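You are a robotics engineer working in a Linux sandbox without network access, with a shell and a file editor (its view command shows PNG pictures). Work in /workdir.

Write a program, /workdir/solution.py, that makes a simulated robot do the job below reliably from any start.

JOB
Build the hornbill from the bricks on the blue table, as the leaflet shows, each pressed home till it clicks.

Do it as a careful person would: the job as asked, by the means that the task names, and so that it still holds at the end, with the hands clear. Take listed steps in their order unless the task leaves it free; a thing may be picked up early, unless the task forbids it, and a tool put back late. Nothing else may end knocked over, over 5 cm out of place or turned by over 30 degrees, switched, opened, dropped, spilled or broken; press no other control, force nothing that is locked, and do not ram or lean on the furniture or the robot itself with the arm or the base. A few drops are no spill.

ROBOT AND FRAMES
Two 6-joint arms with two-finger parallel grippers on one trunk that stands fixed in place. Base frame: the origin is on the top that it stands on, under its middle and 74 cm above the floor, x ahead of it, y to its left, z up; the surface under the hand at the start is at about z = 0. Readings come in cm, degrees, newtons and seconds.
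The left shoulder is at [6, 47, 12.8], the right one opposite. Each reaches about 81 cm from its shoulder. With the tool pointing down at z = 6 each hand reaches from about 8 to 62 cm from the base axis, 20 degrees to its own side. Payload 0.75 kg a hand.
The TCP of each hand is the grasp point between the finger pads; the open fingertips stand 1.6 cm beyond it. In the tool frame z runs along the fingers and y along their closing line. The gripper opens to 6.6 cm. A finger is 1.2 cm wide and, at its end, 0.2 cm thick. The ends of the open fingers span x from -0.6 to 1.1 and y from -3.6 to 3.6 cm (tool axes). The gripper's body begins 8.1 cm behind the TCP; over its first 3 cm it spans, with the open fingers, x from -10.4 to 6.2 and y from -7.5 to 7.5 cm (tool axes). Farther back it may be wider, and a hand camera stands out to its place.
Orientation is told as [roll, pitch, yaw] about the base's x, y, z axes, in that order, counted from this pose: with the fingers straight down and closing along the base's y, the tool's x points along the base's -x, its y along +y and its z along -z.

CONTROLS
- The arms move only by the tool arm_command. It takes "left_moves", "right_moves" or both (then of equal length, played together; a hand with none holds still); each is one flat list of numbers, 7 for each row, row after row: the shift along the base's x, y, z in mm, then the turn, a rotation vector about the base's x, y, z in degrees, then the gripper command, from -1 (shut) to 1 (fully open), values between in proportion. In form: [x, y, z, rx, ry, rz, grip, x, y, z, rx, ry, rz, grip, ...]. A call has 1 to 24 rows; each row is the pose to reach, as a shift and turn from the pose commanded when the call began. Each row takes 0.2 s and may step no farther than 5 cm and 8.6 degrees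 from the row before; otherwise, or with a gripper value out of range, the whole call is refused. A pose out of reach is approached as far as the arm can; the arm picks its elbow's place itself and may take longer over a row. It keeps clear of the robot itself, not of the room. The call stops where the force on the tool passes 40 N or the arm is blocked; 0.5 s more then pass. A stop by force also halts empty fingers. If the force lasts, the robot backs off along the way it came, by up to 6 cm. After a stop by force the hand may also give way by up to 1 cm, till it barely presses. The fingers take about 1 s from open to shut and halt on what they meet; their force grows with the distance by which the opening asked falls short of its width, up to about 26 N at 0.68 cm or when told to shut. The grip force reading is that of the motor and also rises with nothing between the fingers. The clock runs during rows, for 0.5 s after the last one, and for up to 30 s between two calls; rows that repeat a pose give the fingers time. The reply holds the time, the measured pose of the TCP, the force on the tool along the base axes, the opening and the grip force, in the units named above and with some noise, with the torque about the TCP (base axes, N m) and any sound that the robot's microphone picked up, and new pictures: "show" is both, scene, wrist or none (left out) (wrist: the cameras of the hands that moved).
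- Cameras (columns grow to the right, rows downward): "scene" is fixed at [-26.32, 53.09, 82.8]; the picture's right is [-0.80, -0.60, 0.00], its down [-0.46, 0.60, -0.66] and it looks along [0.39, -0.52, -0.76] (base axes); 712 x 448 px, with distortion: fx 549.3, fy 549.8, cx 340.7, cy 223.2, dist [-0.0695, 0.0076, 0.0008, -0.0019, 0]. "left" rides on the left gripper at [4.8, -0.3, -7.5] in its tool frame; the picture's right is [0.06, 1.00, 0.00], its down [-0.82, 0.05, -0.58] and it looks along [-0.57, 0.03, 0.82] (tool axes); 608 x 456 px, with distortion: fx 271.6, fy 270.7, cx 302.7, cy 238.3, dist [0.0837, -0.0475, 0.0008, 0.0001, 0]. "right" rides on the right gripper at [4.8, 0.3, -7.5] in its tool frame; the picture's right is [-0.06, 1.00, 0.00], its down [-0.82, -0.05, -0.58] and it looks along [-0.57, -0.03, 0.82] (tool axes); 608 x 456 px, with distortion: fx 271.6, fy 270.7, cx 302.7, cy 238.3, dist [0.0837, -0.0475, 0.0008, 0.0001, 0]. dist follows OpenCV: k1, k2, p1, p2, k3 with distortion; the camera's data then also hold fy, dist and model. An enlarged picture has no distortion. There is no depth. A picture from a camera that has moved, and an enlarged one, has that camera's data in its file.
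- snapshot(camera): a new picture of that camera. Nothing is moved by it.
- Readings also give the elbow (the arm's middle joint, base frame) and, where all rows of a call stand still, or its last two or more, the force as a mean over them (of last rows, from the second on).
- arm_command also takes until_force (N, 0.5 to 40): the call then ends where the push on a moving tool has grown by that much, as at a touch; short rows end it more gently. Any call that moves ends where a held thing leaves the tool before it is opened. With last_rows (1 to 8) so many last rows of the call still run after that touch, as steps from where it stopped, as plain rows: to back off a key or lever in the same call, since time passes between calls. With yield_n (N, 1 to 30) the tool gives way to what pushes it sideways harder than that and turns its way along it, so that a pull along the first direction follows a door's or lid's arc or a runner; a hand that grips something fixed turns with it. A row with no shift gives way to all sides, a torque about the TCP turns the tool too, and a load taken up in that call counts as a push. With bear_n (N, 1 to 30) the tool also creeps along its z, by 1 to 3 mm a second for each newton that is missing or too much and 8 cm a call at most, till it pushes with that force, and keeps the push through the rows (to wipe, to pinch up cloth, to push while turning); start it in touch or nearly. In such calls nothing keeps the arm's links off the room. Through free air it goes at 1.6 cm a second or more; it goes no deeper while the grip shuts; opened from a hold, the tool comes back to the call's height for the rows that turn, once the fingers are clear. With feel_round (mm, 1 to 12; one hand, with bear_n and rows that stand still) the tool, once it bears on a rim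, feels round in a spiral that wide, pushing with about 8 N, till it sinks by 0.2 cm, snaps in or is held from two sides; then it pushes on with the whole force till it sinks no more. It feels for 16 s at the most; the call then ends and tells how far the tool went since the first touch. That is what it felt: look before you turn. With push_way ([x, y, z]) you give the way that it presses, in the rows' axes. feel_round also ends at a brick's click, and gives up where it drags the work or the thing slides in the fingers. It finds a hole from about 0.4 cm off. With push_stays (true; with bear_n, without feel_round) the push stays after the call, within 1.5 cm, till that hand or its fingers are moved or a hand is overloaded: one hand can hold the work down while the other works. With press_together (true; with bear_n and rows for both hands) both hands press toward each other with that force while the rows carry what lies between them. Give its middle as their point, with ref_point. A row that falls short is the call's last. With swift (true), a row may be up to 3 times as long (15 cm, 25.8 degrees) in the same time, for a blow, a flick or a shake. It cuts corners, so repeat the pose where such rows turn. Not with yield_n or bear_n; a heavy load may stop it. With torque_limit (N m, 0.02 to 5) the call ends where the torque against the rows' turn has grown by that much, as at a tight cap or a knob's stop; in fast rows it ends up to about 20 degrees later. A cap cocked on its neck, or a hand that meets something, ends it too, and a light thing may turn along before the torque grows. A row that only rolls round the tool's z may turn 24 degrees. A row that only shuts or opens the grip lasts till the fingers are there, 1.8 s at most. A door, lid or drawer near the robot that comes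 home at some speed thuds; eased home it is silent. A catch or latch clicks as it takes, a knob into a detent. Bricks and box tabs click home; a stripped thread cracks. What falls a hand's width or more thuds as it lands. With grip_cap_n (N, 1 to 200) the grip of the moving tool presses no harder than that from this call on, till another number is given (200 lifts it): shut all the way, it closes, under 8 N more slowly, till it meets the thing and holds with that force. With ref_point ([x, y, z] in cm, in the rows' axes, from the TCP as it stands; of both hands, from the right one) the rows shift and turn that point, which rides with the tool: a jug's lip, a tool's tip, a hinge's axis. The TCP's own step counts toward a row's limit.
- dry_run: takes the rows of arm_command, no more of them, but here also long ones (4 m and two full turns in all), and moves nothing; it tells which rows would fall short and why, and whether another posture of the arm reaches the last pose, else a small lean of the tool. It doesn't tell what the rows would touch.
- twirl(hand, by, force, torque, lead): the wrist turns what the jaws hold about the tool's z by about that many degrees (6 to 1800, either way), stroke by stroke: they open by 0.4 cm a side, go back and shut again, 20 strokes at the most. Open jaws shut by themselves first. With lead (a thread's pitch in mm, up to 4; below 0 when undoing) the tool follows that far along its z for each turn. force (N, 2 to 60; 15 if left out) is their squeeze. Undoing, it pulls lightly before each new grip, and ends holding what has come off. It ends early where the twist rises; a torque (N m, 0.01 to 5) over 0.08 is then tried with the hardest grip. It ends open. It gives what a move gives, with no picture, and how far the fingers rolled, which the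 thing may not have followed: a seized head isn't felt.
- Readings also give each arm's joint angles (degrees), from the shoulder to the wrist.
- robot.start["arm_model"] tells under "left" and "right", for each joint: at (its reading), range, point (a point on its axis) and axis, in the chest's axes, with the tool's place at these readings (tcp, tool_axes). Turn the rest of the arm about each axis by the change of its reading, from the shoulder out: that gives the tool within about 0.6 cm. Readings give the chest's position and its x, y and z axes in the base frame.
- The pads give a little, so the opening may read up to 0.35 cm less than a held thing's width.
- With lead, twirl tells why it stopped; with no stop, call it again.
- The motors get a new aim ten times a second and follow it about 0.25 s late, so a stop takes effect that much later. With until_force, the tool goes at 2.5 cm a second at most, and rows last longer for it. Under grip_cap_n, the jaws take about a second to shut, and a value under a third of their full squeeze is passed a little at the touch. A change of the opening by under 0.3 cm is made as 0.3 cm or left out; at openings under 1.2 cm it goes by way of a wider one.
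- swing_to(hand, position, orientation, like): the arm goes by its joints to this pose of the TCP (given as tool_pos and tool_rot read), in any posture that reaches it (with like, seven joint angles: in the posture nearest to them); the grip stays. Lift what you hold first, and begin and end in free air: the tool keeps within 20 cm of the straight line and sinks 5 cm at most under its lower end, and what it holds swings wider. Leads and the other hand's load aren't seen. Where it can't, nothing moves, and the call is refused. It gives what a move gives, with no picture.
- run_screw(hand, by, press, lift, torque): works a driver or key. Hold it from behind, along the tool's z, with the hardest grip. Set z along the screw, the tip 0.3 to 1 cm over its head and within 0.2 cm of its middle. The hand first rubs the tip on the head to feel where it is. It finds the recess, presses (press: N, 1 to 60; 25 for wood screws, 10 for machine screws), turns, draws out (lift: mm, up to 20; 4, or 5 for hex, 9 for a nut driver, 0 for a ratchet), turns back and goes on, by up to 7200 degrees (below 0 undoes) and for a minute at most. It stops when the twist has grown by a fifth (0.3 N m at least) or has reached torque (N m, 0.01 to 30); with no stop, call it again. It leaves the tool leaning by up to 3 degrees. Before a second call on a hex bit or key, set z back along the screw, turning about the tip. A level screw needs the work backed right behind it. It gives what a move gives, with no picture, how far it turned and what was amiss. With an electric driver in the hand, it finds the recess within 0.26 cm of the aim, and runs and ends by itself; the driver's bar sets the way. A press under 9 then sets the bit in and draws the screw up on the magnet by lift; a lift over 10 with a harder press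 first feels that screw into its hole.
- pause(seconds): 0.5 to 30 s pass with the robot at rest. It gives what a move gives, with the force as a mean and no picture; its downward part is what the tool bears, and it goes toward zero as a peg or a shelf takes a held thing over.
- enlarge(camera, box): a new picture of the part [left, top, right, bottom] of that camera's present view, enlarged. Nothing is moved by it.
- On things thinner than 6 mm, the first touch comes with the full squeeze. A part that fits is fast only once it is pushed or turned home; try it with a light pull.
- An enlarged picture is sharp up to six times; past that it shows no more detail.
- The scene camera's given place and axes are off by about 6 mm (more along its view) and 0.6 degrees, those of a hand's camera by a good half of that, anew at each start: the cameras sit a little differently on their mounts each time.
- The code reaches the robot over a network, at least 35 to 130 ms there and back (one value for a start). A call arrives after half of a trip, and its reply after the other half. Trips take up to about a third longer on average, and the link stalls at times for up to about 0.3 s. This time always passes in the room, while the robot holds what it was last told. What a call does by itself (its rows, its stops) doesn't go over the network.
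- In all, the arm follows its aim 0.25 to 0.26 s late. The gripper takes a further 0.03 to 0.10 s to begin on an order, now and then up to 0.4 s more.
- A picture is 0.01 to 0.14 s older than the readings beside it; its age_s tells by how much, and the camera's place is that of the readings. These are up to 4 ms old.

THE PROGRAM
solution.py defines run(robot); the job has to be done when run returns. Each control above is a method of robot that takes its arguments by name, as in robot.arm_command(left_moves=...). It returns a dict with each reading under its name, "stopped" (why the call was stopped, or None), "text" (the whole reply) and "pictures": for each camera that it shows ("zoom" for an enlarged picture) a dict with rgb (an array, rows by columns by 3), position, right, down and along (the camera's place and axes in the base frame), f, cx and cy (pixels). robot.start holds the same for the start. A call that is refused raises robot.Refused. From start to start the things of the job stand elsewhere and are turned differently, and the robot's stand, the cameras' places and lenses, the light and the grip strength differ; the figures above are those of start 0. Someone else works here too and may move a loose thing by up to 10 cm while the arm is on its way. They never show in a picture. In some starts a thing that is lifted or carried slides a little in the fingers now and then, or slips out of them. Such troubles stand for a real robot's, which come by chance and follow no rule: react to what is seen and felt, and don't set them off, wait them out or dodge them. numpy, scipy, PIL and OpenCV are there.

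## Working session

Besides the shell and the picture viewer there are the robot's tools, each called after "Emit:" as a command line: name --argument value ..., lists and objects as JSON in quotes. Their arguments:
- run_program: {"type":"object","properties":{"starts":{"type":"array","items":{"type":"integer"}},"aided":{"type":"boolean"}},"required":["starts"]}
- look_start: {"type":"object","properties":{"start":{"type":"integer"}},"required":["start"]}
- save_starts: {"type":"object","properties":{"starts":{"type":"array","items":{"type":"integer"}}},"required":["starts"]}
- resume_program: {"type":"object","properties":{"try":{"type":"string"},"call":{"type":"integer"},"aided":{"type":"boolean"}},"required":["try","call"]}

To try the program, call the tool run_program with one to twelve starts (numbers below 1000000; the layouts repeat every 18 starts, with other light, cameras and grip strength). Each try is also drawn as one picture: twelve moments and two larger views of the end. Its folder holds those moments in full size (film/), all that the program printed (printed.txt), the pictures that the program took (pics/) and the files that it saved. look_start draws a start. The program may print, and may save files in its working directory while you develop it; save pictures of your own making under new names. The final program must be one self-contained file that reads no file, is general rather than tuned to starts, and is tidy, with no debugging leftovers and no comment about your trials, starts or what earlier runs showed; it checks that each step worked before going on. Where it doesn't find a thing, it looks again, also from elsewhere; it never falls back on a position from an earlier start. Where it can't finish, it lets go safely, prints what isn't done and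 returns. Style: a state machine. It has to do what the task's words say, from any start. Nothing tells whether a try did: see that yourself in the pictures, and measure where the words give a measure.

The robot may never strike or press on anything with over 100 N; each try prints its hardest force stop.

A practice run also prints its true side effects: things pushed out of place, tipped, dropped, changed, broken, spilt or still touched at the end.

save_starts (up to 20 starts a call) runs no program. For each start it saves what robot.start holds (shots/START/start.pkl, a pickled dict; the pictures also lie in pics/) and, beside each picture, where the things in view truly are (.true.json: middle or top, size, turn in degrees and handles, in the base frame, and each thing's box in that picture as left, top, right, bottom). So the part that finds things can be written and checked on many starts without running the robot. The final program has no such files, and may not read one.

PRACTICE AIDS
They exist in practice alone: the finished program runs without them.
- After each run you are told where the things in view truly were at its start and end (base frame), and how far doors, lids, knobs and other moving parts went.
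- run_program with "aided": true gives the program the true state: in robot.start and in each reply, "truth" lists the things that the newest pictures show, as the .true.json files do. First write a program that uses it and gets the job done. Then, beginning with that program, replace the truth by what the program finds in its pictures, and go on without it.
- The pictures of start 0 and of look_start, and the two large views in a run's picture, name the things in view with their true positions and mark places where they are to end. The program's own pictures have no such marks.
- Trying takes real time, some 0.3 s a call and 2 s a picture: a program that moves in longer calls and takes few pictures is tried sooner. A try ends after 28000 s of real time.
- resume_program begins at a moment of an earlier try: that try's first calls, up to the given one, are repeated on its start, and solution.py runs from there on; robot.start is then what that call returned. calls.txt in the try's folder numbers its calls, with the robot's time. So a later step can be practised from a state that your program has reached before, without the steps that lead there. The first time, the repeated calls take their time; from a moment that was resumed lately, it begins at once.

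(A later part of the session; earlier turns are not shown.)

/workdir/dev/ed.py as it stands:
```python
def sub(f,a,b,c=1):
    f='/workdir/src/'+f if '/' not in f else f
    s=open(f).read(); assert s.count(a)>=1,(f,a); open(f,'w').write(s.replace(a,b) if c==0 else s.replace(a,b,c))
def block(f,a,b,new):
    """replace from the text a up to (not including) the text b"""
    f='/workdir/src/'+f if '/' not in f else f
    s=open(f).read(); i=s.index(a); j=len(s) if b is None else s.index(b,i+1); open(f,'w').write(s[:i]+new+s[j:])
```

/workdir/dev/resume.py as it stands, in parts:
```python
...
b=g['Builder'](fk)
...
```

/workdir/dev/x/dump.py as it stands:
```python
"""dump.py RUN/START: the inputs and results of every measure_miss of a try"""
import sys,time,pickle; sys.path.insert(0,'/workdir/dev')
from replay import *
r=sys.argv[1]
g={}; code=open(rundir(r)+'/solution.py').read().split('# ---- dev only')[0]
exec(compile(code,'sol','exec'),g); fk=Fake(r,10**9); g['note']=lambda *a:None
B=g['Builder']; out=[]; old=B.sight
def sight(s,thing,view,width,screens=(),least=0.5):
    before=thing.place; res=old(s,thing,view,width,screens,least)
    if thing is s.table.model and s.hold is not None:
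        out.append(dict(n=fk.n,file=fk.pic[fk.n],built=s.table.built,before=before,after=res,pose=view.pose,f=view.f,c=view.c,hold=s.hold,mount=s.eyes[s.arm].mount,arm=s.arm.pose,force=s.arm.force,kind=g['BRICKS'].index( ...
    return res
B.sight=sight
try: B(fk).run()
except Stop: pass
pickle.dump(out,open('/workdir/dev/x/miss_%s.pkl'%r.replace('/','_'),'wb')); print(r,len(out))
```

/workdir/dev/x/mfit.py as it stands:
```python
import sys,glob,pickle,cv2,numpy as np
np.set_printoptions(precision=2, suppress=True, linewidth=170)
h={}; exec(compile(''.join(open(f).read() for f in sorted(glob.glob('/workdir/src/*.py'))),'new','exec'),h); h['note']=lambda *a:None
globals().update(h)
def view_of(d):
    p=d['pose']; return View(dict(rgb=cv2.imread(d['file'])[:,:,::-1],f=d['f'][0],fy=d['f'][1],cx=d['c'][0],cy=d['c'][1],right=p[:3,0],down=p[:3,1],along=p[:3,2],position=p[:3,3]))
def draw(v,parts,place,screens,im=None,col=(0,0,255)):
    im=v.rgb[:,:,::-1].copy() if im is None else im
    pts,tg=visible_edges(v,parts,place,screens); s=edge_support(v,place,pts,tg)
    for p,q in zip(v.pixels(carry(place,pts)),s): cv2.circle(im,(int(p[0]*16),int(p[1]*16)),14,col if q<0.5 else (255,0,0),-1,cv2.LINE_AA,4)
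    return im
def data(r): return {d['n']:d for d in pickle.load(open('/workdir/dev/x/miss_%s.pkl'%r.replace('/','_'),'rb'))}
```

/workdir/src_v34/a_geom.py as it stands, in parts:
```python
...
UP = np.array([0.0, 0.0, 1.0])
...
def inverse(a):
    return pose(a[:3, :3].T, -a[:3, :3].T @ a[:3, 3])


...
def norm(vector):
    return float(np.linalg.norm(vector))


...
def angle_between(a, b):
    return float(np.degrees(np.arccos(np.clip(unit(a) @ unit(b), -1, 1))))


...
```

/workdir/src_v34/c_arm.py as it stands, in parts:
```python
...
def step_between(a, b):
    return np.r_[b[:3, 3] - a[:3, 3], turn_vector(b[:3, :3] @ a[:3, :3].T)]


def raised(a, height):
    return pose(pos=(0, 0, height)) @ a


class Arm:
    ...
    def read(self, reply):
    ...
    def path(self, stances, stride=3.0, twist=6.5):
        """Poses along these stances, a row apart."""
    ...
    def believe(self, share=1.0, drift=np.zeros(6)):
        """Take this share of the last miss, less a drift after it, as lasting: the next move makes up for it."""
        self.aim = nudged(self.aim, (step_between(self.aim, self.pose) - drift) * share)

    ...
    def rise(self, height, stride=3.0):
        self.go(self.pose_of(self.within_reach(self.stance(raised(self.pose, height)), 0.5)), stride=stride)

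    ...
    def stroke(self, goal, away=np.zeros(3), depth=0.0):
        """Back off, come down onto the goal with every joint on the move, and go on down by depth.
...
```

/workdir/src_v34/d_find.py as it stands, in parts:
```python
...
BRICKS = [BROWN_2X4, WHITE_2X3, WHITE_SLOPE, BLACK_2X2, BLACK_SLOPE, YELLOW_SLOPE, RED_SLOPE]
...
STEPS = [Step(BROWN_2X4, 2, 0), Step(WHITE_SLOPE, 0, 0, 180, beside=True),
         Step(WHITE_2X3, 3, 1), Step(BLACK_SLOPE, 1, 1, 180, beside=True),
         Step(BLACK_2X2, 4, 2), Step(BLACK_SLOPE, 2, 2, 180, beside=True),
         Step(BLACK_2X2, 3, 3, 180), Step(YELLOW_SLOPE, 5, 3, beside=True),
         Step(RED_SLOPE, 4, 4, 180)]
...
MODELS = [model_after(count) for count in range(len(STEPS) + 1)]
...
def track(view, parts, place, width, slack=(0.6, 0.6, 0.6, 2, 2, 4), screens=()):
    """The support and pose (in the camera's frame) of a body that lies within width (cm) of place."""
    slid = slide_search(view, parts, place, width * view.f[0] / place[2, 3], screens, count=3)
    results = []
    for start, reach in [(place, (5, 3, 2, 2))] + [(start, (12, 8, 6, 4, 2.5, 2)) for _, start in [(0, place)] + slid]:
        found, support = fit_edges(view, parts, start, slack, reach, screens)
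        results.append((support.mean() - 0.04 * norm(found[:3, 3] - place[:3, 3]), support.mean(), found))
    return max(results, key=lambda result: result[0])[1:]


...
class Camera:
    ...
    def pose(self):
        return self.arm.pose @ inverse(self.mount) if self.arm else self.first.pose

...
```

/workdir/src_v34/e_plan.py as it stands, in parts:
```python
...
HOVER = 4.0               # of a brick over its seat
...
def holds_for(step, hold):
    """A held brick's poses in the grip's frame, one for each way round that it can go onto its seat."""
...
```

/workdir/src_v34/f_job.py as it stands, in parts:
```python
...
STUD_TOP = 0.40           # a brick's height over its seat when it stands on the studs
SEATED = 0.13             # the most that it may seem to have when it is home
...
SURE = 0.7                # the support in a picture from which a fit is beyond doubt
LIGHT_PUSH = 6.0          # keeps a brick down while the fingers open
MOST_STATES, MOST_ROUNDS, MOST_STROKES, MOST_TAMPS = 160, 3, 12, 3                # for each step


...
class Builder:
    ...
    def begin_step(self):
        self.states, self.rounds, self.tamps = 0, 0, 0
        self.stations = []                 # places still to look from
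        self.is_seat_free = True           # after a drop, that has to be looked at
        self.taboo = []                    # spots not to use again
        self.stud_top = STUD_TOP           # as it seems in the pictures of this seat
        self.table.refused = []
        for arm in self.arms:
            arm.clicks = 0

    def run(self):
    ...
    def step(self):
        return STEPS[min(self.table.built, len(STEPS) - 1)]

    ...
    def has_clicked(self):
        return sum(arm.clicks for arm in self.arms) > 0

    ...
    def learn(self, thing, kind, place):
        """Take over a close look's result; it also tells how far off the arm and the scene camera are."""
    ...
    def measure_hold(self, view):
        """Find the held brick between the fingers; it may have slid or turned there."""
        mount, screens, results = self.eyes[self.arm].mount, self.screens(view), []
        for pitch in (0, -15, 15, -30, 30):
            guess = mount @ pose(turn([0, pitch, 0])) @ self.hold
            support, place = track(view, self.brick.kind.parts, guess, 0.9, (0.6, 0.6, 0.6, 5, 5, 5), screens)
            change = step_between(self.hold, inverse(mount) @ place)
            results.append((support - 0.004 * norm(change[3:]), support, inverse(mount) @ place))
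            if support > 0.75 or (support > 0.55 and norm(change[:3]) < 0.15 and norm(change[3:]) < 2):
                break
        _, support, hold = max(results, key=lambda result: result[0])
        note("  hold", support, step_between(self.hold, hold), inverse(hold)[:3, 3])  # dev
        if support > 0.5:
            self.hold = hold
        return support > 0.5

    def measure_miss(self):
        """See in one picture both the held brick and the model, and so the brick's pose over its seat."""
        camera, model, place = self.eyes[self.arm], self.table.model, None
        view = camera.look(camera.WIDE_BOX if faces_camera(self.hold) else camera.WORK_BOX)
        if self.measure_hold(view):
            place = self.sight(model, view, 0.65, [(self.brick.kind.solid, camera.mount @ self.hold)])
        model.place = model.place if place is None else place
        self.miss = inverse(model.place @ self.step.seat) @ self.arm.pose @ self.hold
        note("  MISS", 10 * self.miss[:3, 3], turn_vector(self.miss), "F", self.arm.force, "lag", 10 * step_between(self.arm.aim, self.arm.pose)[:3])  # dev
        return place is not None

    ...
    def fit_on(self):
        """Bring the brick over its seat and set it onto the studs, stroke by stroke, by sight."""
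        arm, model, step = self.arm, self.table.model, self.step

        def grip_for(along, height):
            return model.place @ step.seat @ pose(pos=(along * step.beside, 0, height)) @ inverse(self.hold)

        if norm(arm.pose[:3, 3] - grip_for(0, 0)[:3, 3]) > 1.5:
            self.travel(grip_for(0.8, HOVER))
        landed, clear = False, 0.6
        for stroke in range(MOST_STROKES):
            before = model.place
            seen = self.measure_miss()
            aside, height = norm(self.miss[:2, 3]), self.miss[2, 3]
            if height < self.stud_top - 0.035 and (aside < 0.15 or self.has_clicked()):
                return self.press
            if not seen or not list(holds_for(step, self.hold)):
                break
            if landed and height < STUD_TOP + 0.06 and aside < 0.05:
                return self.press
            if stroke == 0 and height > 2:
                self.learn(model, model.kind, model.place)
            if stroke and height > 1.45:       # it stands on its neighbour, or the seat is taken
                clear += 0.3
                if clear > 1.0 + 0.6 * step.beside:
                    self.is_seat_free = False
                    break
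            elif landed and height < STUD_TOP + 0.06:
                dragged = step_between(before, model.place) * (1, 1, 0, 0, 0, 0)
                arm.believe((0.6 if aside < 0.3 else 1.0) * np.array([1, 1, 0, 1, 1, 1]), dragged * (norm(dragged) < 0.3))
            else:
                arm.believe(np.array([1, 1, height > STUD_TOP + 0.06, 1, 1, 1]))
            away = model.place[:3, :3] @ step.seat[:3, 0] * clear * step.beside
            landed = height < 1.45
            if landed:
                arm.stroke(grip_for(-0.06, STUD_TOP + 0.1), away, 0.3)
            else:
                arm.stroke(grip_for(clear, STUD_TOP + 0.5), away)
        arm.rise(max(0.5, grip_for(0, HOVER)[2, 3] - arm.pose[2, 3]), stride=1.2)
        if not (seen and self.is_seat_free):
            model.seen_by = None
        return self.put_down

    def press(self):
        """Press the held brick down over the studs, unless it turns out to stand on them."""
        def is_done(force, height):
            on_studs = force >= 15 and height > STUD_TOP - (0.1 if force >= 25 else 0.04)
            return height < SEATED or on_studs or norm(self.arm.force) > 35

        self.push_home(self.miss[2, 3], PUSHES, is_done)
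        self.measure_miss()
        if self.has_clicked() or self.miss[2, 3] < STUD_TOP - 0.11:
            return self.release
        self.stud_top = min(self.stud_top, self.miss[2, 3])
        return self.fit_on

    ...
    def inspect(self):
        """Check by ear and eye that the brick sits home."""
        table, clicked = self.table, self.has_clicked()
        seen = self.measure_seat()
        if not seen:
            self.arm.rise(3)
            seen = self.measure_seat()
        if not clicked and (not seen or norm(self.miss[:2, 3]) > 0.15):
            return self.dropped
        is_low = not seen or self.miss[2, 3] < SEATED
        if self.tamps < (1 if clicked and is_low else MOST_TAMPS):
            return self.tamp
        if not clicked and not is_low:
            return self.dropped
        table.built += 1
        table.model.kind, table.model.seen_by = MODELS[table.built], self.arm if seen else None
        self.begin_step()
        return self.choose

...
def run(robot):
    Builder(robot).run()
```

```bash
cd /workdir && awk '$1>=368 && $1<=384' runs/034_start112/log.txt | cut -c1-200; echo; awk '$1>=440 && $1<=456' runs/034_start127/log.txt | cut -c1-200; awk '$1>=482 && $1<=506' runs/034_start127/log.txt | cut -c1-200; grep -c 'left the tool' runs/03[04]*/log.txt | grep -v ':0'
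```

```text
 370   sight 0.91 [0.03 0.02 0.05 0.30 -0.21 -0.09]
 370 learn black 2x2 slope [0.02 -0.00 -0.09] lean [0.80 0.37 0.00] 0.00
 370   off [0.20 0.28 -3.31]
 372   sight 0.91 [0.04 -0.01 -0.03 0.02 -0.19 0.27]
 372 learn black 2x2 slope [0.04 -0.01 0.27] lean [0.62 0.47 0.00] 0.04
 372   off [-0.05 0.01 -0.13]
 373   gap 3.05
 375   hold 0.91 [0.02 -0.01 0.03 0.42 -0.05 -0.68] [-0.12 0.00 0.76]
 375 state deliver left 5
 375 state put_down left 5
 375 spot cost 0.00
 378   hold 0.93 [0.00 0.00 -0.00 -0.03 0.01 0.02] [-0.12 0.00 0.76]
 379    >> ['stopped in row 3 (left hand): the held thing left the tool; the commanded pose is now the measured one']
 379 HALT stopped in row 3 (left hand): the held thing left the tool; the commanded pose is now the measured one
 379 state dropped left 5
 381 state look_round left 5

 441   sight 0.92 [-0.26 -0.34 0.08 -0.75 0.63 0.57]
 441 learn red 2x2 slope [-0.22 -0.29 0.57] lean [2.22 -2.67 0.00] 0.17
 441   off [0.19 0.37 -3.21]
 443   sight 0.88 [-0.02 0.02 0.02 -0.13 0.08 0.12]
 443 learn red 2x2 slope [-0.02 0.02 0.12] lean [2.15 -2.80 0.00] 0.15
 443   off [0.00 -0.21 -0.14]
 444   gap 3.05
 446   hold 0.88 [0.01 0.00 0.05 -0.02 0.01 0.15] [-0.18 0.00 0.80]
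 446 state deliver right 8
 446 state put_down right 8
 446 spot cost 0.91
 449   hold 0.87 [0.00 -0.00 -0.00 0.20 0.17 0.06] [-0.18 -0.00 0.80]
 451    >> ['stopped in row 1 (right hand): the held thing left the tool; the commanded pose is now the measured one']
 451 HALT stopped in row 1 (right hand): the held thing left the tool; the commanded pose is now the measured one
 451 state dropped right 8
 453 state look_round right 8
 455 seen right white 2x2 slope [0.00 0.00 0.00] 0.82 [15.27 0.17 0.66] -74.92 1.06
 456 seen right black 2x2 slope [0.00 0.00 0.00] 0.08 [5.45 -1.25 2.03] 39.46 3.49
 483   hold 0.84 [-0.01 0.00 0.01 0.01 -0.10 0.01] [-0.15 0.00 0.79]
 483   sight 0.80 [-0.03 -0.04 -0.12 0.02 0.21 -0.22]
 483   MISS [3.81 2.68 45.09] [-1.37 0.72 -1.21] F [1.80 -6.20 0.10] lag [3.88 -3.59 4.10]
 483 learn green base plate [0.02 0.01 -0.00] lean [0.82 -1.11 0.00] 0.13
 485   hold 0.84 [-0.00 0.00 -0.02 -0.13 -0.17 -0.02] [-0.15 0.00 0.78]
 485   sight 0.81 [0.03 0.05 -0.02 0.10 -0.07 0.23]
 485   MISS [-1.74 -2.74 9.32] [-0.41 -0.00 1.07] F [0.80 -0.60 2.50] lag [-2.88 1.39 -0.03]
 487   hold 0.86 [0.00 -0.01 -0.00 0.35 0.02 0.08] [-0.15 0.01 0.77]
 487   sight 0.80 [-0.01 0.04 0.01 -0.05 0.05 0.18]
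 487   MISS [0.26 -0.13 2.98] [-0.57 -0.12 -0.29] F [1.60 -2.30 9.60] lag [-0.03 0.18 1.01]
 487 state press left 8
 488   push 10 [-1.30 -2.40 10.20] 0.18 
 489   push 15 [-0.90 -2.10 10.40] 0.03 
 491   hold 0.83 [-0.02 0.01 0.01 -0.24 -0.27 -0.10] [-0.16 0.00 0.79]
 491   sight 0.82 [0.04 0.19 -0.04 0.07 -0.02 -0.38]
 491   MISS [0.37 -0.05 0.22] [-0.36 -0.35 -0.41] F [-0.60 0.40 2.20] lag [0.43 1.94 -0.28]
 491 state release left 8
 493 state inspect left 8
 494   sight 0.79 [-0.07 -0.07 0.02 -0.04 0.09 -0.15]
 494   HOME 0.75 [0.35 -0.09 0.25] [-0.41 -0.14 -0.53] False
 494 state tamp left 8
 499    >> ['heard: click']
 499   push 30 [-1.10 -0.50 26.20] -0.02 click
 502 state inspect left 8
 503   sight 0.79 [0.04 0.14 -0.03 -0.08 -0.10 -0.10]
 503   HOME 0.78 [0.22 -0.04 0.16] [-0.07 -0.78 -0.33] True
 503 state choose left 9
runs/034_start112/log.txt:2
runs/034_start127/log.txt:2
```

```bash
cd /workdir && export OMP_NUM_THREADS=1 OPENBLAS_NUM_THREADS=1; (for r in 30/100 30/106 34/112; do python dev/x/dump.py $r; done) > /tmp/d1.txt 2>&1 &
cd /workdir; export OMP_NUM_THREADS=1 OPENBLAS_NUM_THREADS=1; (for r in 30/109 34/127 34/117; do python dev/x/dump.py $r; done) > /tmp/d2.txt 2>&1; wait; cat /tmp/d1.txt /tmp/d2.txt; cat dev/ed.py
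```

```text
Traceback (most recent call last):
  File "/workdir/dev/x/dump.py", line 14, in <module>
    try: B(fk).run()
         ~~~~~~~~~^^
  File "sol", line 1232, in run
  File "sol", line 1640, in grasp
  File "/workdir/dev/x/dump.py", line 9, in sight
    before=thing.place; res=old(s,thing,view,width,screens,least)
                            ~~~^^^^^^^^^^^^^^^^^^^^^^^^^^^^^^^^^^
TypeError: Builder.sight() takes from 4 to 5 positional arguments but 6 were given
Traceback (most recent call last):
  File "/workdir/dev/x/dump.py", line 14, in <module>
    try: B(fk).run()
         ~~~~~~~~~^^
  File "sol", line 1232, in run
  File "sol", line 1640, in grasp
  File "/workdir/dev/x/dump.py", line 9, in sight
    before=thing.place; res=old(s,thing,view,width,screens,least)
                            ~~~^^^^^^^^^^^^^^^^^^^^^^^^^^^^^^^^^^
TypeError: Builder.sight() takes from 4 to 5 positional arguments but 6 were given
The hornbill is built.
34/112 51
Traceback (most recent call last):
  File "/workdir/dev/x/dump.py", line 14, in <module>
    try: B(fk).run()
         ~~~~~~~~~^^
  File "sol", line 1232, in run
  File "sol", line 1640, in grasp
  File "/workdir/dev/x/dump.py", line 9, in sight
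    before=thing.place; res=old(s,thing,view,width,screens,least)
                            ~~~^^^^^^^^^^^^^^^^^^^^^^^^^^^^^^^^^^
TypeError: Builder.sight() takes from 4 to 5 positional arguments but 6 were given
The hornbill is built.
34/127 41
The hornbill is built.
34/117 38
def sub(f,a,b,c=1):
    f='/workdir/src/'+f if '/' not in f else f
    s=open(f).read(); assert s.count(a)>=1,(f,a); open(f,'w').write(s.replace(a,b) if c==0 else s.replace(a,b,c))
def block(f,a,b,new):
    """replace from the text a up to (not including) the text b"""
    f='/workdir/src/'+f if '/' not in f else f
    s=open(f).read(); i=s.index(a); j=len(s) if b is None else s.index(b,i+1); open(f,'w').write(s[:i]+new+s[j:])
```

```bash
cd /workdir && cat src/a_geom.py | head -75; sed -n 1,110p src/d_find.py
```

```text
import copy
from functools import cache
from itertools import product

import cv2
import numpy as np
from scipy.spatial.transform import Rotation

# ----------------------------------------------------------------------------
# Poses (4 x 4 matrices, centimetres, degrees)
# ----------------------------------------------------------------------------

UP = np.array([0.0, 0.0, 1.0])
FINGERS_DOWN = np.diag([-1.0, 1.0, -1.0])


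def pose(rot=None, pos=(0, 0, 0)):
    out = np.eye(4)
    if rot is not None:
        out[:3, :3] = rot
    out[:3, 3] = pos
    return out


def turn(vector):
    return Rotation.from_rotvec(np.asarray(vector, float), degrees=True).as_matrix()


def turn_vector(rot):
    return Rotation.from_matrix(rot[:3, :3]).as_rotvec(degrees=True)


def flat_pose(x, y, yaw, z=0.0):
    return pose(turn([0, 0, yaw]), (x, y, z))


def inverse(a):
    return pose(a[:3, :3].T, -a[:3, :3].T @ a[:3, 3])


def carry(a, points):
    return np.asarray(points, float) @ a[:3, :3].T + a[:3, 3]


def yaw_of(a):
    return float(np.degrees(np.arctan2(a[1, 0], a[0, 0])))


def wrap(angle):
    return (angle + 180.0) % 360.0 - 180.0


def norm(vector):
    return float(np.linalg.norm(vector))


def unit(vector):
    vector = np.asarray(vector, float)
    return vector / np.maximum(np.linalg.norm(vector, axis=-1, keepdims=True), 1e-9)


def angle_between(a, b):
    return float(np.degrees(np.arccos(np.clip(unit(a) @ unit(b), -1, 1))))


def turn_onto(a, b):
    """The least rotation that takes direction a to direction b."""
    return turn(unit(np.cross(a, b)) * angle_between(a, b))


# ----------------------------------------------------------------------------
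# The bricks
# ----------------------------------------------------------------------------

PITCH, BRICK_H, PLATE_H, LIP_H = 1.6, 1.92, 0.64, 0.66


# ----------------------------------------------------------------------------
# Finding things on the table
# ----------------------------------------------------------------------------

class Kind:
    """A sort of part as it lies on the table: its name, colour and shape, and the turns that leave it the same."""

    def __init__(self, name, colour, long, wide=2, height=BRICK_H, sloped=False, grip=0.0):
        self.name, self.colour, self.long, self.sloped = name, colour, long, sloped
        self.grip = grip                   # where along it the fingers hold it
        self.solid = brick_solid(long, wide, height, sloped)
        self.period = 360 if sloped else 90 if long == wide else 180
        self.upright, self.rest = self, np.eye(4)      # for a tipped brick: what it is, and how it lies
        self.parts = [(self.solid, self.rest)]
        self.hull = self.solid.hull
        self.middle = np.array([0, 0, height / 2])
        self.radius = norm(self.solid.half)
        self.steps = []                    # for the base plate: what is built onto it

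    def twins(self):
        return [flat_pose(0, 0, yaw) for yaw in range(0, 360, self.period)]

    @cache
    def tipped(self):
        """The kinds that this brick becomes when it lies on a side, on an end or on its top."""
        fall = np.arctan2(BRICK_H + STUD_H - LIP_H, self.solid.half[0] - self.solid.studs[0, 0] - STUD_R)
        tips = [(0, -90, 0), (0, 180 - np.degrees(fall) * self.sloped, 0)]
        tips += {90: [], 180: [(90, 0, 0)], 360: [(90, 0, 0), (-90, 0, 0)]}[self.period]
        kinds, solid = [], brick_solid(self.long, sloped=self.sloped, underside=True)
        for tip in tips:
            kind, hull = copy.copy(self), self.hull @ turn(tip).T
            kind.middle = np.ptp(hull, axis=0) / 2 * UP
            kind.rest = pose(turn(tip), kind.middle - (hull.min(0) + hull.max(0)) / 2)
            kind.parts, kind.hull = [(solid, kind.rest)], carry(kind.rest, self.hull)
            kind.period = self.period if tip[1] == 180 else 360
            kinds.append(kind)
        return kinds


BROWN_2X4 = Kind("brown 2x4 brick", "brown", 4)
WHITE_2X3 = Kind("white 2x3 brick", "white", 3)
WHITE_SLOPE = Kind("white 2x2 slope", "white", 2, sloped=True, grip=-0.15)
BLACK_2X2 = Kind("black 2x2 brick", "black", 2)
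BLACK_SLOPE = Kind("black 2x2 slope", "black", 2, sloped=True, grip=-0.15)
YELLOW_SLOPE = Kind("yellow 2x3 slope", "yellow", 3, sloped=True, grip=-1.15)
RED_SLOPE = Kind("red 2x2 slope", "red", 2, sloped=True, grip=-0.15)
BRICKS = [BROWN_2X4, WHITE_2X3, WHITE_SLOPE, BLACK_2X2, BLACK_SLOPE, YELLOW_SLOPE, RED_SLOPE]


class Step:
    """A step of the leaflet: a brick on the plate's middle rows, from a column (0 at the tail) on.

    The hand's camera sees most of the seat from the seat's -x side. beside: that end of the brick
    comes to lie against another one.
    """

    def __init__(self, kind, column, layer, yaw=0, beside=False):
        self.kind, self.beside = kind, beside
        self.seat = flat_pose((column + kind.long / 2 - 4) * PITCH, 0, yaw, PLATE_H + layer * BRICK_H)
        self.hull = carry(self.seat, kind.hull)


STEPS = [Step(BROWN_2X4, 2, 0), Step(WHITE_SLOPE, 0, 0, 180, beside=True),
         Step(WHITE_2X3, 3, 1), Step(BLACK_SLOPE, 1, 1, 180, beside=True),
         Step(BLACK_2X2, 4, 2), Step(BLACK_SLOPE, 2, 2, 180, beside=True),
         Step(BLACK_2X2, 3, 3, 180), Step(YELLOW_SLOPE, 5, 3, beside=True),
         Step(RED_SLOPE, 4, 4, 180)]


def model_after(count):
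    """The base plate with so many steps built on it."""
    kind = Kind("green base plate", "green", 8, 4, PLATE_H)
    kind.steps = STEPS[:count]
    kind.parts += [(step.kind.solid, step.seat) for step in kind.steps]
    kind.period = 180 if count < 2 else 360
    return kind


MODELS = [model_after(count) for count in range(len(STEPS) + 1)]
LEAFLET = Solid([(-9.65, 0), (9.65, 0), (3.9, 26.5)], 21.0, step=0.5)     # it leans back toward +x


def on_table(view, pixels, height=0.0):
    """Where the rays through these pixels come down to that height."""
    rays = view.rays(pixels) @ view.pose[:3, :3].T
    reach = (height - view.pose[2, 3]) / np.minimum(rays[..., 2:], -1e-3)
    return view.pose[:3, 3] + rays * reach


def project(view, points):
    return view.pixels(carry(inverse(view.pose), points))


def within_work_area(points):
    return (points[..., 0] > -12) & (points[..., 0] < 62) & (np.abs(points[..., 1]) < 56)


def colour_masks(view):
    """The picture sorted by colour, judged against the table: the bluest bright surface."""
    logs = np.log(cv2.GaussianBlur(view.rgb.astype(np.float32), (0, 0), 0.9) + 8)
    red, green, blue = np.moveaxis(logs, 2, 0)
    tones = np.dstack([logs.mean(2), red - blue, green - (red + blue) / 2])
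    grid = np.stack(np.meshgrid(np.arange(0, view.width, 4), np.arange(0, view.height, 4)), -1)
    likely = within_work_area(on_table(view, grid)) & view.valid[::4, ::4]
    samples = tones[::4, ::4][likely if likely.sum() > 200 else view.valid[::4, ::4]]
    samples = samples[samples[:, 0] > np.percentile(samples[:, 0], 90) - 0.55]
    samples = samples[samples[:, 1] < np.percentile(samples[:, 1], 25) + 0.05]
    light, warm, green = np.moveaxis(tones - np.median(samples, 0), 2, 0)
```

```bash
cd /workdir && python - <<'E'
import sys; sys.path.insert(0,'dev')
from ed import *
sub('d_find.py','''        results.append((support.mean() - 0.04 * norm(found[:3, 3] - place[:3, 3]), support.mean(), found))
''','''        doubt = 0.04 * norm(found[:3, 3] - place[:3, 3]) + 0.06 * angle_between(found[:3, 2], place[:3, 2]) / slack[3]
        results.append((support.mean() - doubt, support.mean(), found))
''')
E
cat > /tmp/t.py <<'E'
exec(open('/workdir/dev/x/mfit.py').read())
for r in sys.argv[1:]:
  D=data(r); last=None; worst=0; tl=[]
  for n,d in D.items():
    v=view_of(d); sc=[(BRICKS[d['kind']].solid,d['mount']@d['hold'])]; parts=MODELS[d['built']].parts
    prior=last[1] if last is not None and last[0] is not None and np.allclose(last[0],d['before']) else d['before']
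    s,f=track(v,parts,inverse(v.pose)@prior,0.65,screens=sc); f=v.pose@f; last=(d['after'],f); tl.append(angle_between(f[:3,2],UP))
    if d['after'] is None: print(r,n,'was None',s); continue
    m=[10*(inverse(p@STEPS[d['built']].seat)@d['arm']@d['hold'])[:3,3] for p in (d['after'],f)]
    if norm(m[0]-m[1])>0.15: print(r,n,d['built']+1,round(s,2),m[0],m[1],round(angle_between(f[:3,2],UP),2))
  print(r,'tilt from level',np.percentile(tl,[50,90,100]))
E
export OMP_NUM_THREADS=1 OPENBLAS_NUM_THREADS=1; python /tmp/t.py 34/126 34/112 & python /tmp/t.py 34/127 34/117; wait
```

```text
34/127 tilt from level [0.16 0.72 0.82]
34/117 tilt from level [0.23 0.52 0.75]
34/126 493 9 0.83 [3.94 0.82 3.23] [0.81 0.85 3.75] 0.08
34/126 495 9 0.78 [ 2.45 -0.23  2.91] [-4.27 -0.3   3.83] 0.17
34/126 497 9 0.76 [-0.59 -0.98  3.49] [-6.57 -1.06  4.07] 0.2
34/126 503 9 0.77 [-0.63 -0.46  3.28] [-5.87 -0.5   3.91] 0.18
34/126 504 9 0.77 [-0.65 -0.45  3.3 ] [-5.9  -0.5   3.97] 0.18
34/126 508 9 0.83 [2.77 0.89 3.23] [-0.85  0.89  3.88] 0.13
34/126 510 9 0.79 [-1.14  1.23  3.63] [-4.06  1.26  4.03] 0.13
34/126 516 9 0.82 [3.81 0.74 3.27] [0.62 0.76 3.86] 0.08
34/126 518 9 0.77 [ 2.39 -0.46  3.09] [-4.37 -0.52  3.84] 0.17
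34/126 520 9 0.78 [-0.61 -0.55  3.44] [-7.48 -0.69  4.15] 0.19
34/126 tilt from level [0.14 0.64 1.17]
34/112 tilt from level [0.18 0.45 0.89]
```

```bash
cd /workdir && python - <<'E'
import sys; sys.path.insert(0,'dev')
from ed import *
f='f_job.py'
sub(f,'''MOST_STATES, MOST_ROUNDS, MOST_STROKES, MOST_TAMPS = 160, 3, 12, 3                # for each step
''','''MOST_STATES, MOST_ROUNDS, MOST_TAMPS = 160, 3, 3          # for each step
MOST_STROKES = 16         # before the brick is put down and taken anew
''')
sub(f,'''        self.states, self.rounds, self.tamps = 0, 0, 0
''','''        self.states, self.rounds, self.strokes, self.tamps = 0, 0, 0, 0
''')
sub(f,'''        self.hold = hold
        return self.fit_on
''','''        self.hold, self.strokes = hold, 0
        return self.fit_on
''')
sub(f,'''    def measure_miss(self):''','''    def measure_miss(self, least=0.5):''')
sub(f,'''camera.mount @ self.hold)])
        model.place''','''camera.mount @ self.hold)], least)
        model.place''')
block(f,'''        landed, clear = False, 0.6
''','''    def press(self):''','''        landed, clear = False, 0.6
        while True:
            before = model.place
            seen = self.measure_miss()
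            aside, height = norm(self.miss[:2, 3]), self.miss[2, 3]
            if height < self.stud_top - 0.035 and (aside < 0.15 or self.has_clicked()):
                return self.press
            if not seen or not list(holds_for(step, self.hold)):
                return self.back_off
            if landed and height < STUD_TOP + 0.06 and aside < 0.05:
                return self.press
            if self.strokes == MOST_STROKES:
                return self.back_off
            if self.strokes == 0 and height > 2:
                self.learn(model, model.kind, model.place)
            if self.strokes and height > 1.45 and arm.force[2] > 10:       # on its neighbour, or the seat is taken
                clear += 0.3
                if clear > 1.0 + 0.6 * step.beside:
                    self.is_seat_free = False
                    return self.back_off
            elif landed and height < STUD_TOP + 0.06:
                dragged = step_between(before, model.place) * (1, 1, 0, 0, 0, 0)
                arm.believe((0.6 if aside < 0.3 else 1.0) * np.array([1, 1, 0, 1, 1, 1]), dragged * (norm(dragged) < 0.3))
            else:
                arm.believe(np.array([1, 1, height > STUD_TOP + 0.06, 1, 1, 1]))
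            away = model.place[:3, :3] @ step.seat[:3, 0] * clear * step.beside
            landed, self.strokes = height < 1.45, self.strokes + 1
            if landed:
                arm.stroke(grip_for(-0.06, STUD_TOP + 0.1), away, 0.3)
            else:
                arm.stroke(grip_for(clear, STUD_TOP + 0.5), away)

    def back_off(self):
        """Lift the brick from its seat to take it anew; but if the model comes up with it, it is over the studs."""
        arm, model = self.arm, self.table.model
        stood, in_grip = model.place, inverse(arm.pose) @ model.place
        arm.rise(max(0.5, HOVER - self.miss[2, 3]), stride=1.2)
        model.place = arm.pose @ in_grip
        if self.measure_miss(SURE) and self.miss[2, 3] < STUD_TOP and model.place[2, 3] > 1:
            arm.rise(-model.place[2, 3], stride=0.6)
            model.place = raised(model.place, -model.place[2, 3])
            return self.press
        model.place, model.seen_by = stood, None
        return self.put_down

''')
block(f,'''        is_low = not seen or self.miss[2, 3] < SEATED
''','''        table.built += 1''','''        is_low = self.miss[2, 3] < SEATED
        if seen and self.tamps < (1 if clicked and is_low else MOST_TAMPS):
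            return self.tamp
        if not clicked and not is_low:
            return self.dropped
''')
E
grep -n "HOVER =\|HOVER," src/*.py | head -3; sed -n '/    def inspect/,/    def tamp/p' src/f_job.py; cat dev/fake.py; cat build.sh
```

```text
src/e_plan.py:10:HOVER = 4.0               # of a brick over its seat
    def inspect(self):
        """Check by ear and eye that the brick sits home."""
        table, clicked = self.table, self.has_clicked()
        seen = self.measure_seat()
        if not seen:
            self.arm.rise(3)
            seen = self.measure_seat()
        if not clicked and (not seen or norm(self.miss[:2, 3]) > 0.15):
            return self.dropped
        is_low = self.miss[2, 3] < SEATED
        if seen and self.tamps < (1 if clicked and is_low else MOST_TAMPS):
            return self.tamp
        if not clicked and not is_low:
            return self.dropped
        table.built += 1
        table.model.kind, table.model.seen_by = MODELS[table.built], self.arm if seen else None
        self.begin_step()
        return self.choose

    def tamp(self):

# fake slips
_B=[]; _init=Builder.__init__
def _i(s,r):
    _init(s,r); _B.append(s); s._rng=np.random.default_rng(int(abs(r.start['left_tool_pos'][0]*1000+r.start['right_tool_rot'][0]*100+r.start['right_wrist_force'][1]*7777))+SEED); s._done=set(); s._in=False
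    s._k0=int(s._rng.integers(0,K0))
Builder.__init__=_i
_fit=Builder.fit_on
def fit_on(s):
    s._in=True; s._mode=s._rng.random()<0.5
    try: return _fit(s)
    finally: s._in=False
Builder.fit_on=fit_on
_follow=Arm.follow
def _f(a,poses,opening=None,pushes=None):
    b=_B[0] if _B else None
    if b and b._in and b.table.built>=b._k0 and b.table.built not in b._done:
        seat=b.table.model.place@b.step.seat
        ok=[k for k,p in enumerate(poses) if b.table.model.distance_to(p[:,3])<7.5 and (inverse(seat)@p@b.hold)[2,3]>2.0]
        travel=norm(poses[0][:3,3]-poses[-1][:3,3])>5
        if ok and (b._mode or not travel):
            k=int(b._rng.choice(ok)); b._done.add(b.table.built)
            _follow(a,poses[:k+1]); rel=inverse(seat)@a.pose@b.hold
            _follow(a,[a.aim]*2,3.8); _follow(a,[a.aim]*2,0)
            note('FAKE',b.table.built,rel[:3,3],turn_vector(rel))
            _follow(a,poses[k:k+2])
            raise Halted('fake slip: the held thing left the tool')
    return _follow(a,poses,opening,pushes)
Arm.follow=_f
MOST_ROUNDS=1
MOST_STATES=75
#!/bin/bash
# ./build.sh [final | fake SEED K0]
cd /workdir
if [ "$1" = final ]; then cat src/*.py | grep -v '# dev$' > solution.py; else cat src/*.py dev/head.py > solution.py; fi
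if [ "$1" = fake ]; then echo "SEED,K0=$2,$3" >> solution.py; cat dev/fake.py >> solution.py; fi
python -c "import ast;ast.parse(open('solution.py').read())"; wc -l solution.py
```

```bash
cd /workdir && cat dev/resume.py; cat dev/x/go.py
```

```text
"""resume.py RUN/START CALL EXPERIMENT.py : solution.py = present src + state of that try after CALL + experiment(b)"""
import sys,pickle,base64,zlib,glob,copy,numpy as np
sys.path.insert(0,'/workdir/dev')
from replay import *
r,upto,exp=sys.argv[1],int(sys.argv[2]),sys.argv[3]
g={}; code=open(rundir(r)+'/solution.py').read().split('# ---- dev only')[0]
exec(compile(code,'sol','exec'),g); fk=Fake(r,upto); g['note']=lambda *a:None
f0=g['Arm'].follow
def follow(s,*a,**k):
    keep=(s.aim,s.lead,s.opening); n=fk.n
    try: return f0(s,*a,**k)
    except Stop:
        if fk.n==n: s.aim,s.lead,s.opening=keep
        raise
g['Arm'].follow=follow
b=g['Builder'](fk)
try: b.run()
except Stop: pass
def who(x): return None if x is None else 'scene' if x is b.scene else x.side
def kind(k):
    if k in g['MODELS']: return ('M',g['MODELS'].index(k))
    return ('B',g['BRICKS'].index(k.upright),None if k.upright is k else k.upright.tipped().index(k))
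def thing(t): return None if t is None else (kind(t.kind),t.place,who(t.seen_by))
st={k:v for k,v in fk.start.items() if k!='pictures'}
st['pictures']={p:{**d,'rgb':np.zeros_like(d['rgb'])} for p,d in fk.start['pictures'].items()}
S=dict(start=st,arms=[{k:v for k,v in a.__dict__.items() if k not in('robot',)} for a in b.arms],mounts=[b.eyes[a].mount for a in b.arms],scene=b.scene.first.pose,
  bricks=[thing(t) for t in b.table.bricks],model=thing(b.table.model),leaflet=b.table.leaflet,built=b.table.built,arm=b.arm.side,
  brick=b.table.bricks.index(b.brick) if b.brick in b.table.bricks else thing(b.brick),grip=b.grip,hold=b.hold,miss=b.miss,surveyed=b.surveyed)
blob=base64.b64encode(zlib.compress(pickle.dumps(S))).decode()
src=''.join(open(f).read() for f in sorted(glob.glob('/workdir/src/*.py')))+open('/workdir/dev/head.py').read()
src+='''
import base64,zlib
def _restore(robot):
    S=_pk.loads(zlib.decompress(base64.b64decode("%s")))
    robot.start=S['start']; b=Builder(robot); side={a.side:a for a in b.arms}; side['scene']=b.scene; side[None]=None
    def kind(k): return MODELS[k[1]] if k[0]=='M' else BRICKS[k[1]] if k[2] is None else BRICKS[k[1]].tipped()[k[2]]
    def thing(t): return None if t is None else Thing(kind(t[0]),t[1],side[t[2]])
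    for a,d,m in zip(b.arms,S['arms'],S['mounts']): a.__dict__.update(d); a.errors_seen=a.errors_seen or [np.r_[a.lean_error,a.rise_error]]*3; b.eyes[a].mount=m
    b.scene.first.pose=S['scene']; t=b.table
    t.bricks=[thing(x) for x in S['bricks']]; t.model=thing(S['model']); t.leaflet=S['leaflet']; t.built=S['built']
    b.arm=side[S['arm']]; b.brick=t.bricks[S['brick']] if isinstance(S['brick'],int) else thing(S['brick'])
    b.grip,b.hold,b.miss,b.surveyed=S['grip'],S['hold'],S['miss'],S['surveyed']
    return b
def _run(robot): experiment(_restore(robot))
def say(b,*a):
    rep=_CALLS[-1][2]; s=b.arm.side
    print(*a,rep.get('heard') or '-','F',rep.get(s+'_wrist_force'),'M',rep.get(s+'_moment'),rep.get(s+'_tool_pos'),rep.get(s+'_tool_rot'),rep.get(s+'_finger_gap'))
''' % blob + open(exp).read()
open('/workdir/solution.py','w').write(src); print('ok',len(src),'built',b.table.built,'arm',b.arm.side)
def experiment(b):
    b.prepare=b.choose; b.run()
```

```bash
cd /workdir && cat > dev/x/go2.py <<'E'
def experiment(b):
    b.prepare=b.back_off; b.run()
E
OMP_NUM_THREADS=1 python dev/resume.py 34/126 527 dev/x/go2.py
```

```text
ok 114014 built 8 arm right
```

Emit:
resume_program --try "034_start126" --call 527

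```text
start 126: the program ran to its end; ended at 803 s after 22 calls; force stops 0; side effects: none; picture: runs/035_start126/film.png
truly, at the start (base frame, cm): green base plate middle [28.7, -2.1, 0.5], turned -145.0 degrees; brown two-by-four brick middle [38.6, -30.2, 1.2], turned -21.0 degrees; white two-by-two sloped brick middle [1.9, -10.5, 1.2], turned -38.0 degrees; white two-by-three brick middle [12.4, -9.3, 1.2], turned -148.0 degrees; black two-by-two sloped brick middle [9.3, 9.8, 1.2], turned -13.0 degrees; black two-by-two brick middle [2.1, 28.0, 1.2], turned 93.0 degrees; black two-by-two sloped brick middle [20.7, 30.6, 1.2], turned 0.0 degrees; black two-by-two brick middle [22.6, -25.5, 1.2], turned 52.0 degrees; yellow two-by-three sloped brick middle [28.3, 13.9, 1.2], turned -34.0 degrees; red two-by-two sloped brick middle [17.3, 1.5, 1.2], turned -65.0 degrees; leaflet middle [55.6, -4.7, 13.3], turned -90.0 degrees
truly, at the end (base frame, cm): green base plate middle [27.3, -3.1, 0.5], turned -146.0 degrees; brown two-by-four brick middle [27.3, -3.1, 1.8], turned -146.0 degrees; white two-by-two sloped brick middle [23.3, -5.8, 1.8], turned -146.0 degrees; white two-by-three brick middle [28.0, -2.6, 3.7], turned -146.0 degrees; black two-by-two sloped brick middle [26.0, -4.0, 5.7], turned -146.0 degrees; black two-by-two brick middle [27.3, -3.1, 7.6], turned -56.0 degrees; black two-by-two sloped brick middle [24.7, -4.9, 3.7], turned -146.0 degrees; black two-by-two brick middle [28.6, -2.2, 5.7], turned 34.0 degrees; yellow two-by-three sloped brick middle [30.6, -0.8, 7.6], turned 34.0 degrees; red two-by-two sloped brick middle [28.6, -2.2, 9.5], turned -146.0 degrees
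The hornbill is built.
real 700 cpu 3 strokes 2 halts 0
```

```bash
cd /workdir && cut -c1-200 runs/035_start126/log.txt; ./build.sh fake 2 8
```

```text
   0 state back_off right 8
   2   hold 0.85 [-0.00 -0.00 -0.00 0.05 -0.10 -0.01] [-0.20 -0.01 0.59]
   2   sight 0.84 [-0.00 0.04 -0.03 0.36 -0.23 -0.23]
   2   MISS [0.33 0.05 2.86] [0.17 -0.48 0.23] F [-1.30 -1.30 -2.90] lag [-1.16 0.63 -1.77]
   3 state press right 8
   4   push 10 [0.00 1.90 6.40] 0.03 
   6   hold 0.86 [-0.00 -0.00 0.01 0.05 0.05 0.00] [-0.21 -0.01 0.59]
   6   sight 0.84 [-0.01 -0.24 0.01 0.19 -0.31 0.53]
   6   MISS [0.34 0.04 2.57] [0.00 -0.37 0.28] F [-0.60 1.30 3.60] lag [-0.06 -1.85 -0.31]
   6 state release right 8
   8 state inspect right 8
   9   sight 0.72 [0.03 0.10 0.05 0.27 -0.40 0.05]
   9   HOME 0.86 [0.45 0.06 2.97] [0.10 -0.62 -0.07] False
   9 state tamp right 8
  14    >> ['heard: click']
  14   push 30 [-2.30 -1.60 24.10] 0.01 click
  17 state inspect right 8
  18   sight 0.82 [-0.09 -0.22 -0.07 -0.17 0.48 -0.15]
  18   HOME 0.87 [0.36 -0.02 -0.21] [0.16 -1.20 0.03] True
  18 state choose right 9
1949 solution.py
```

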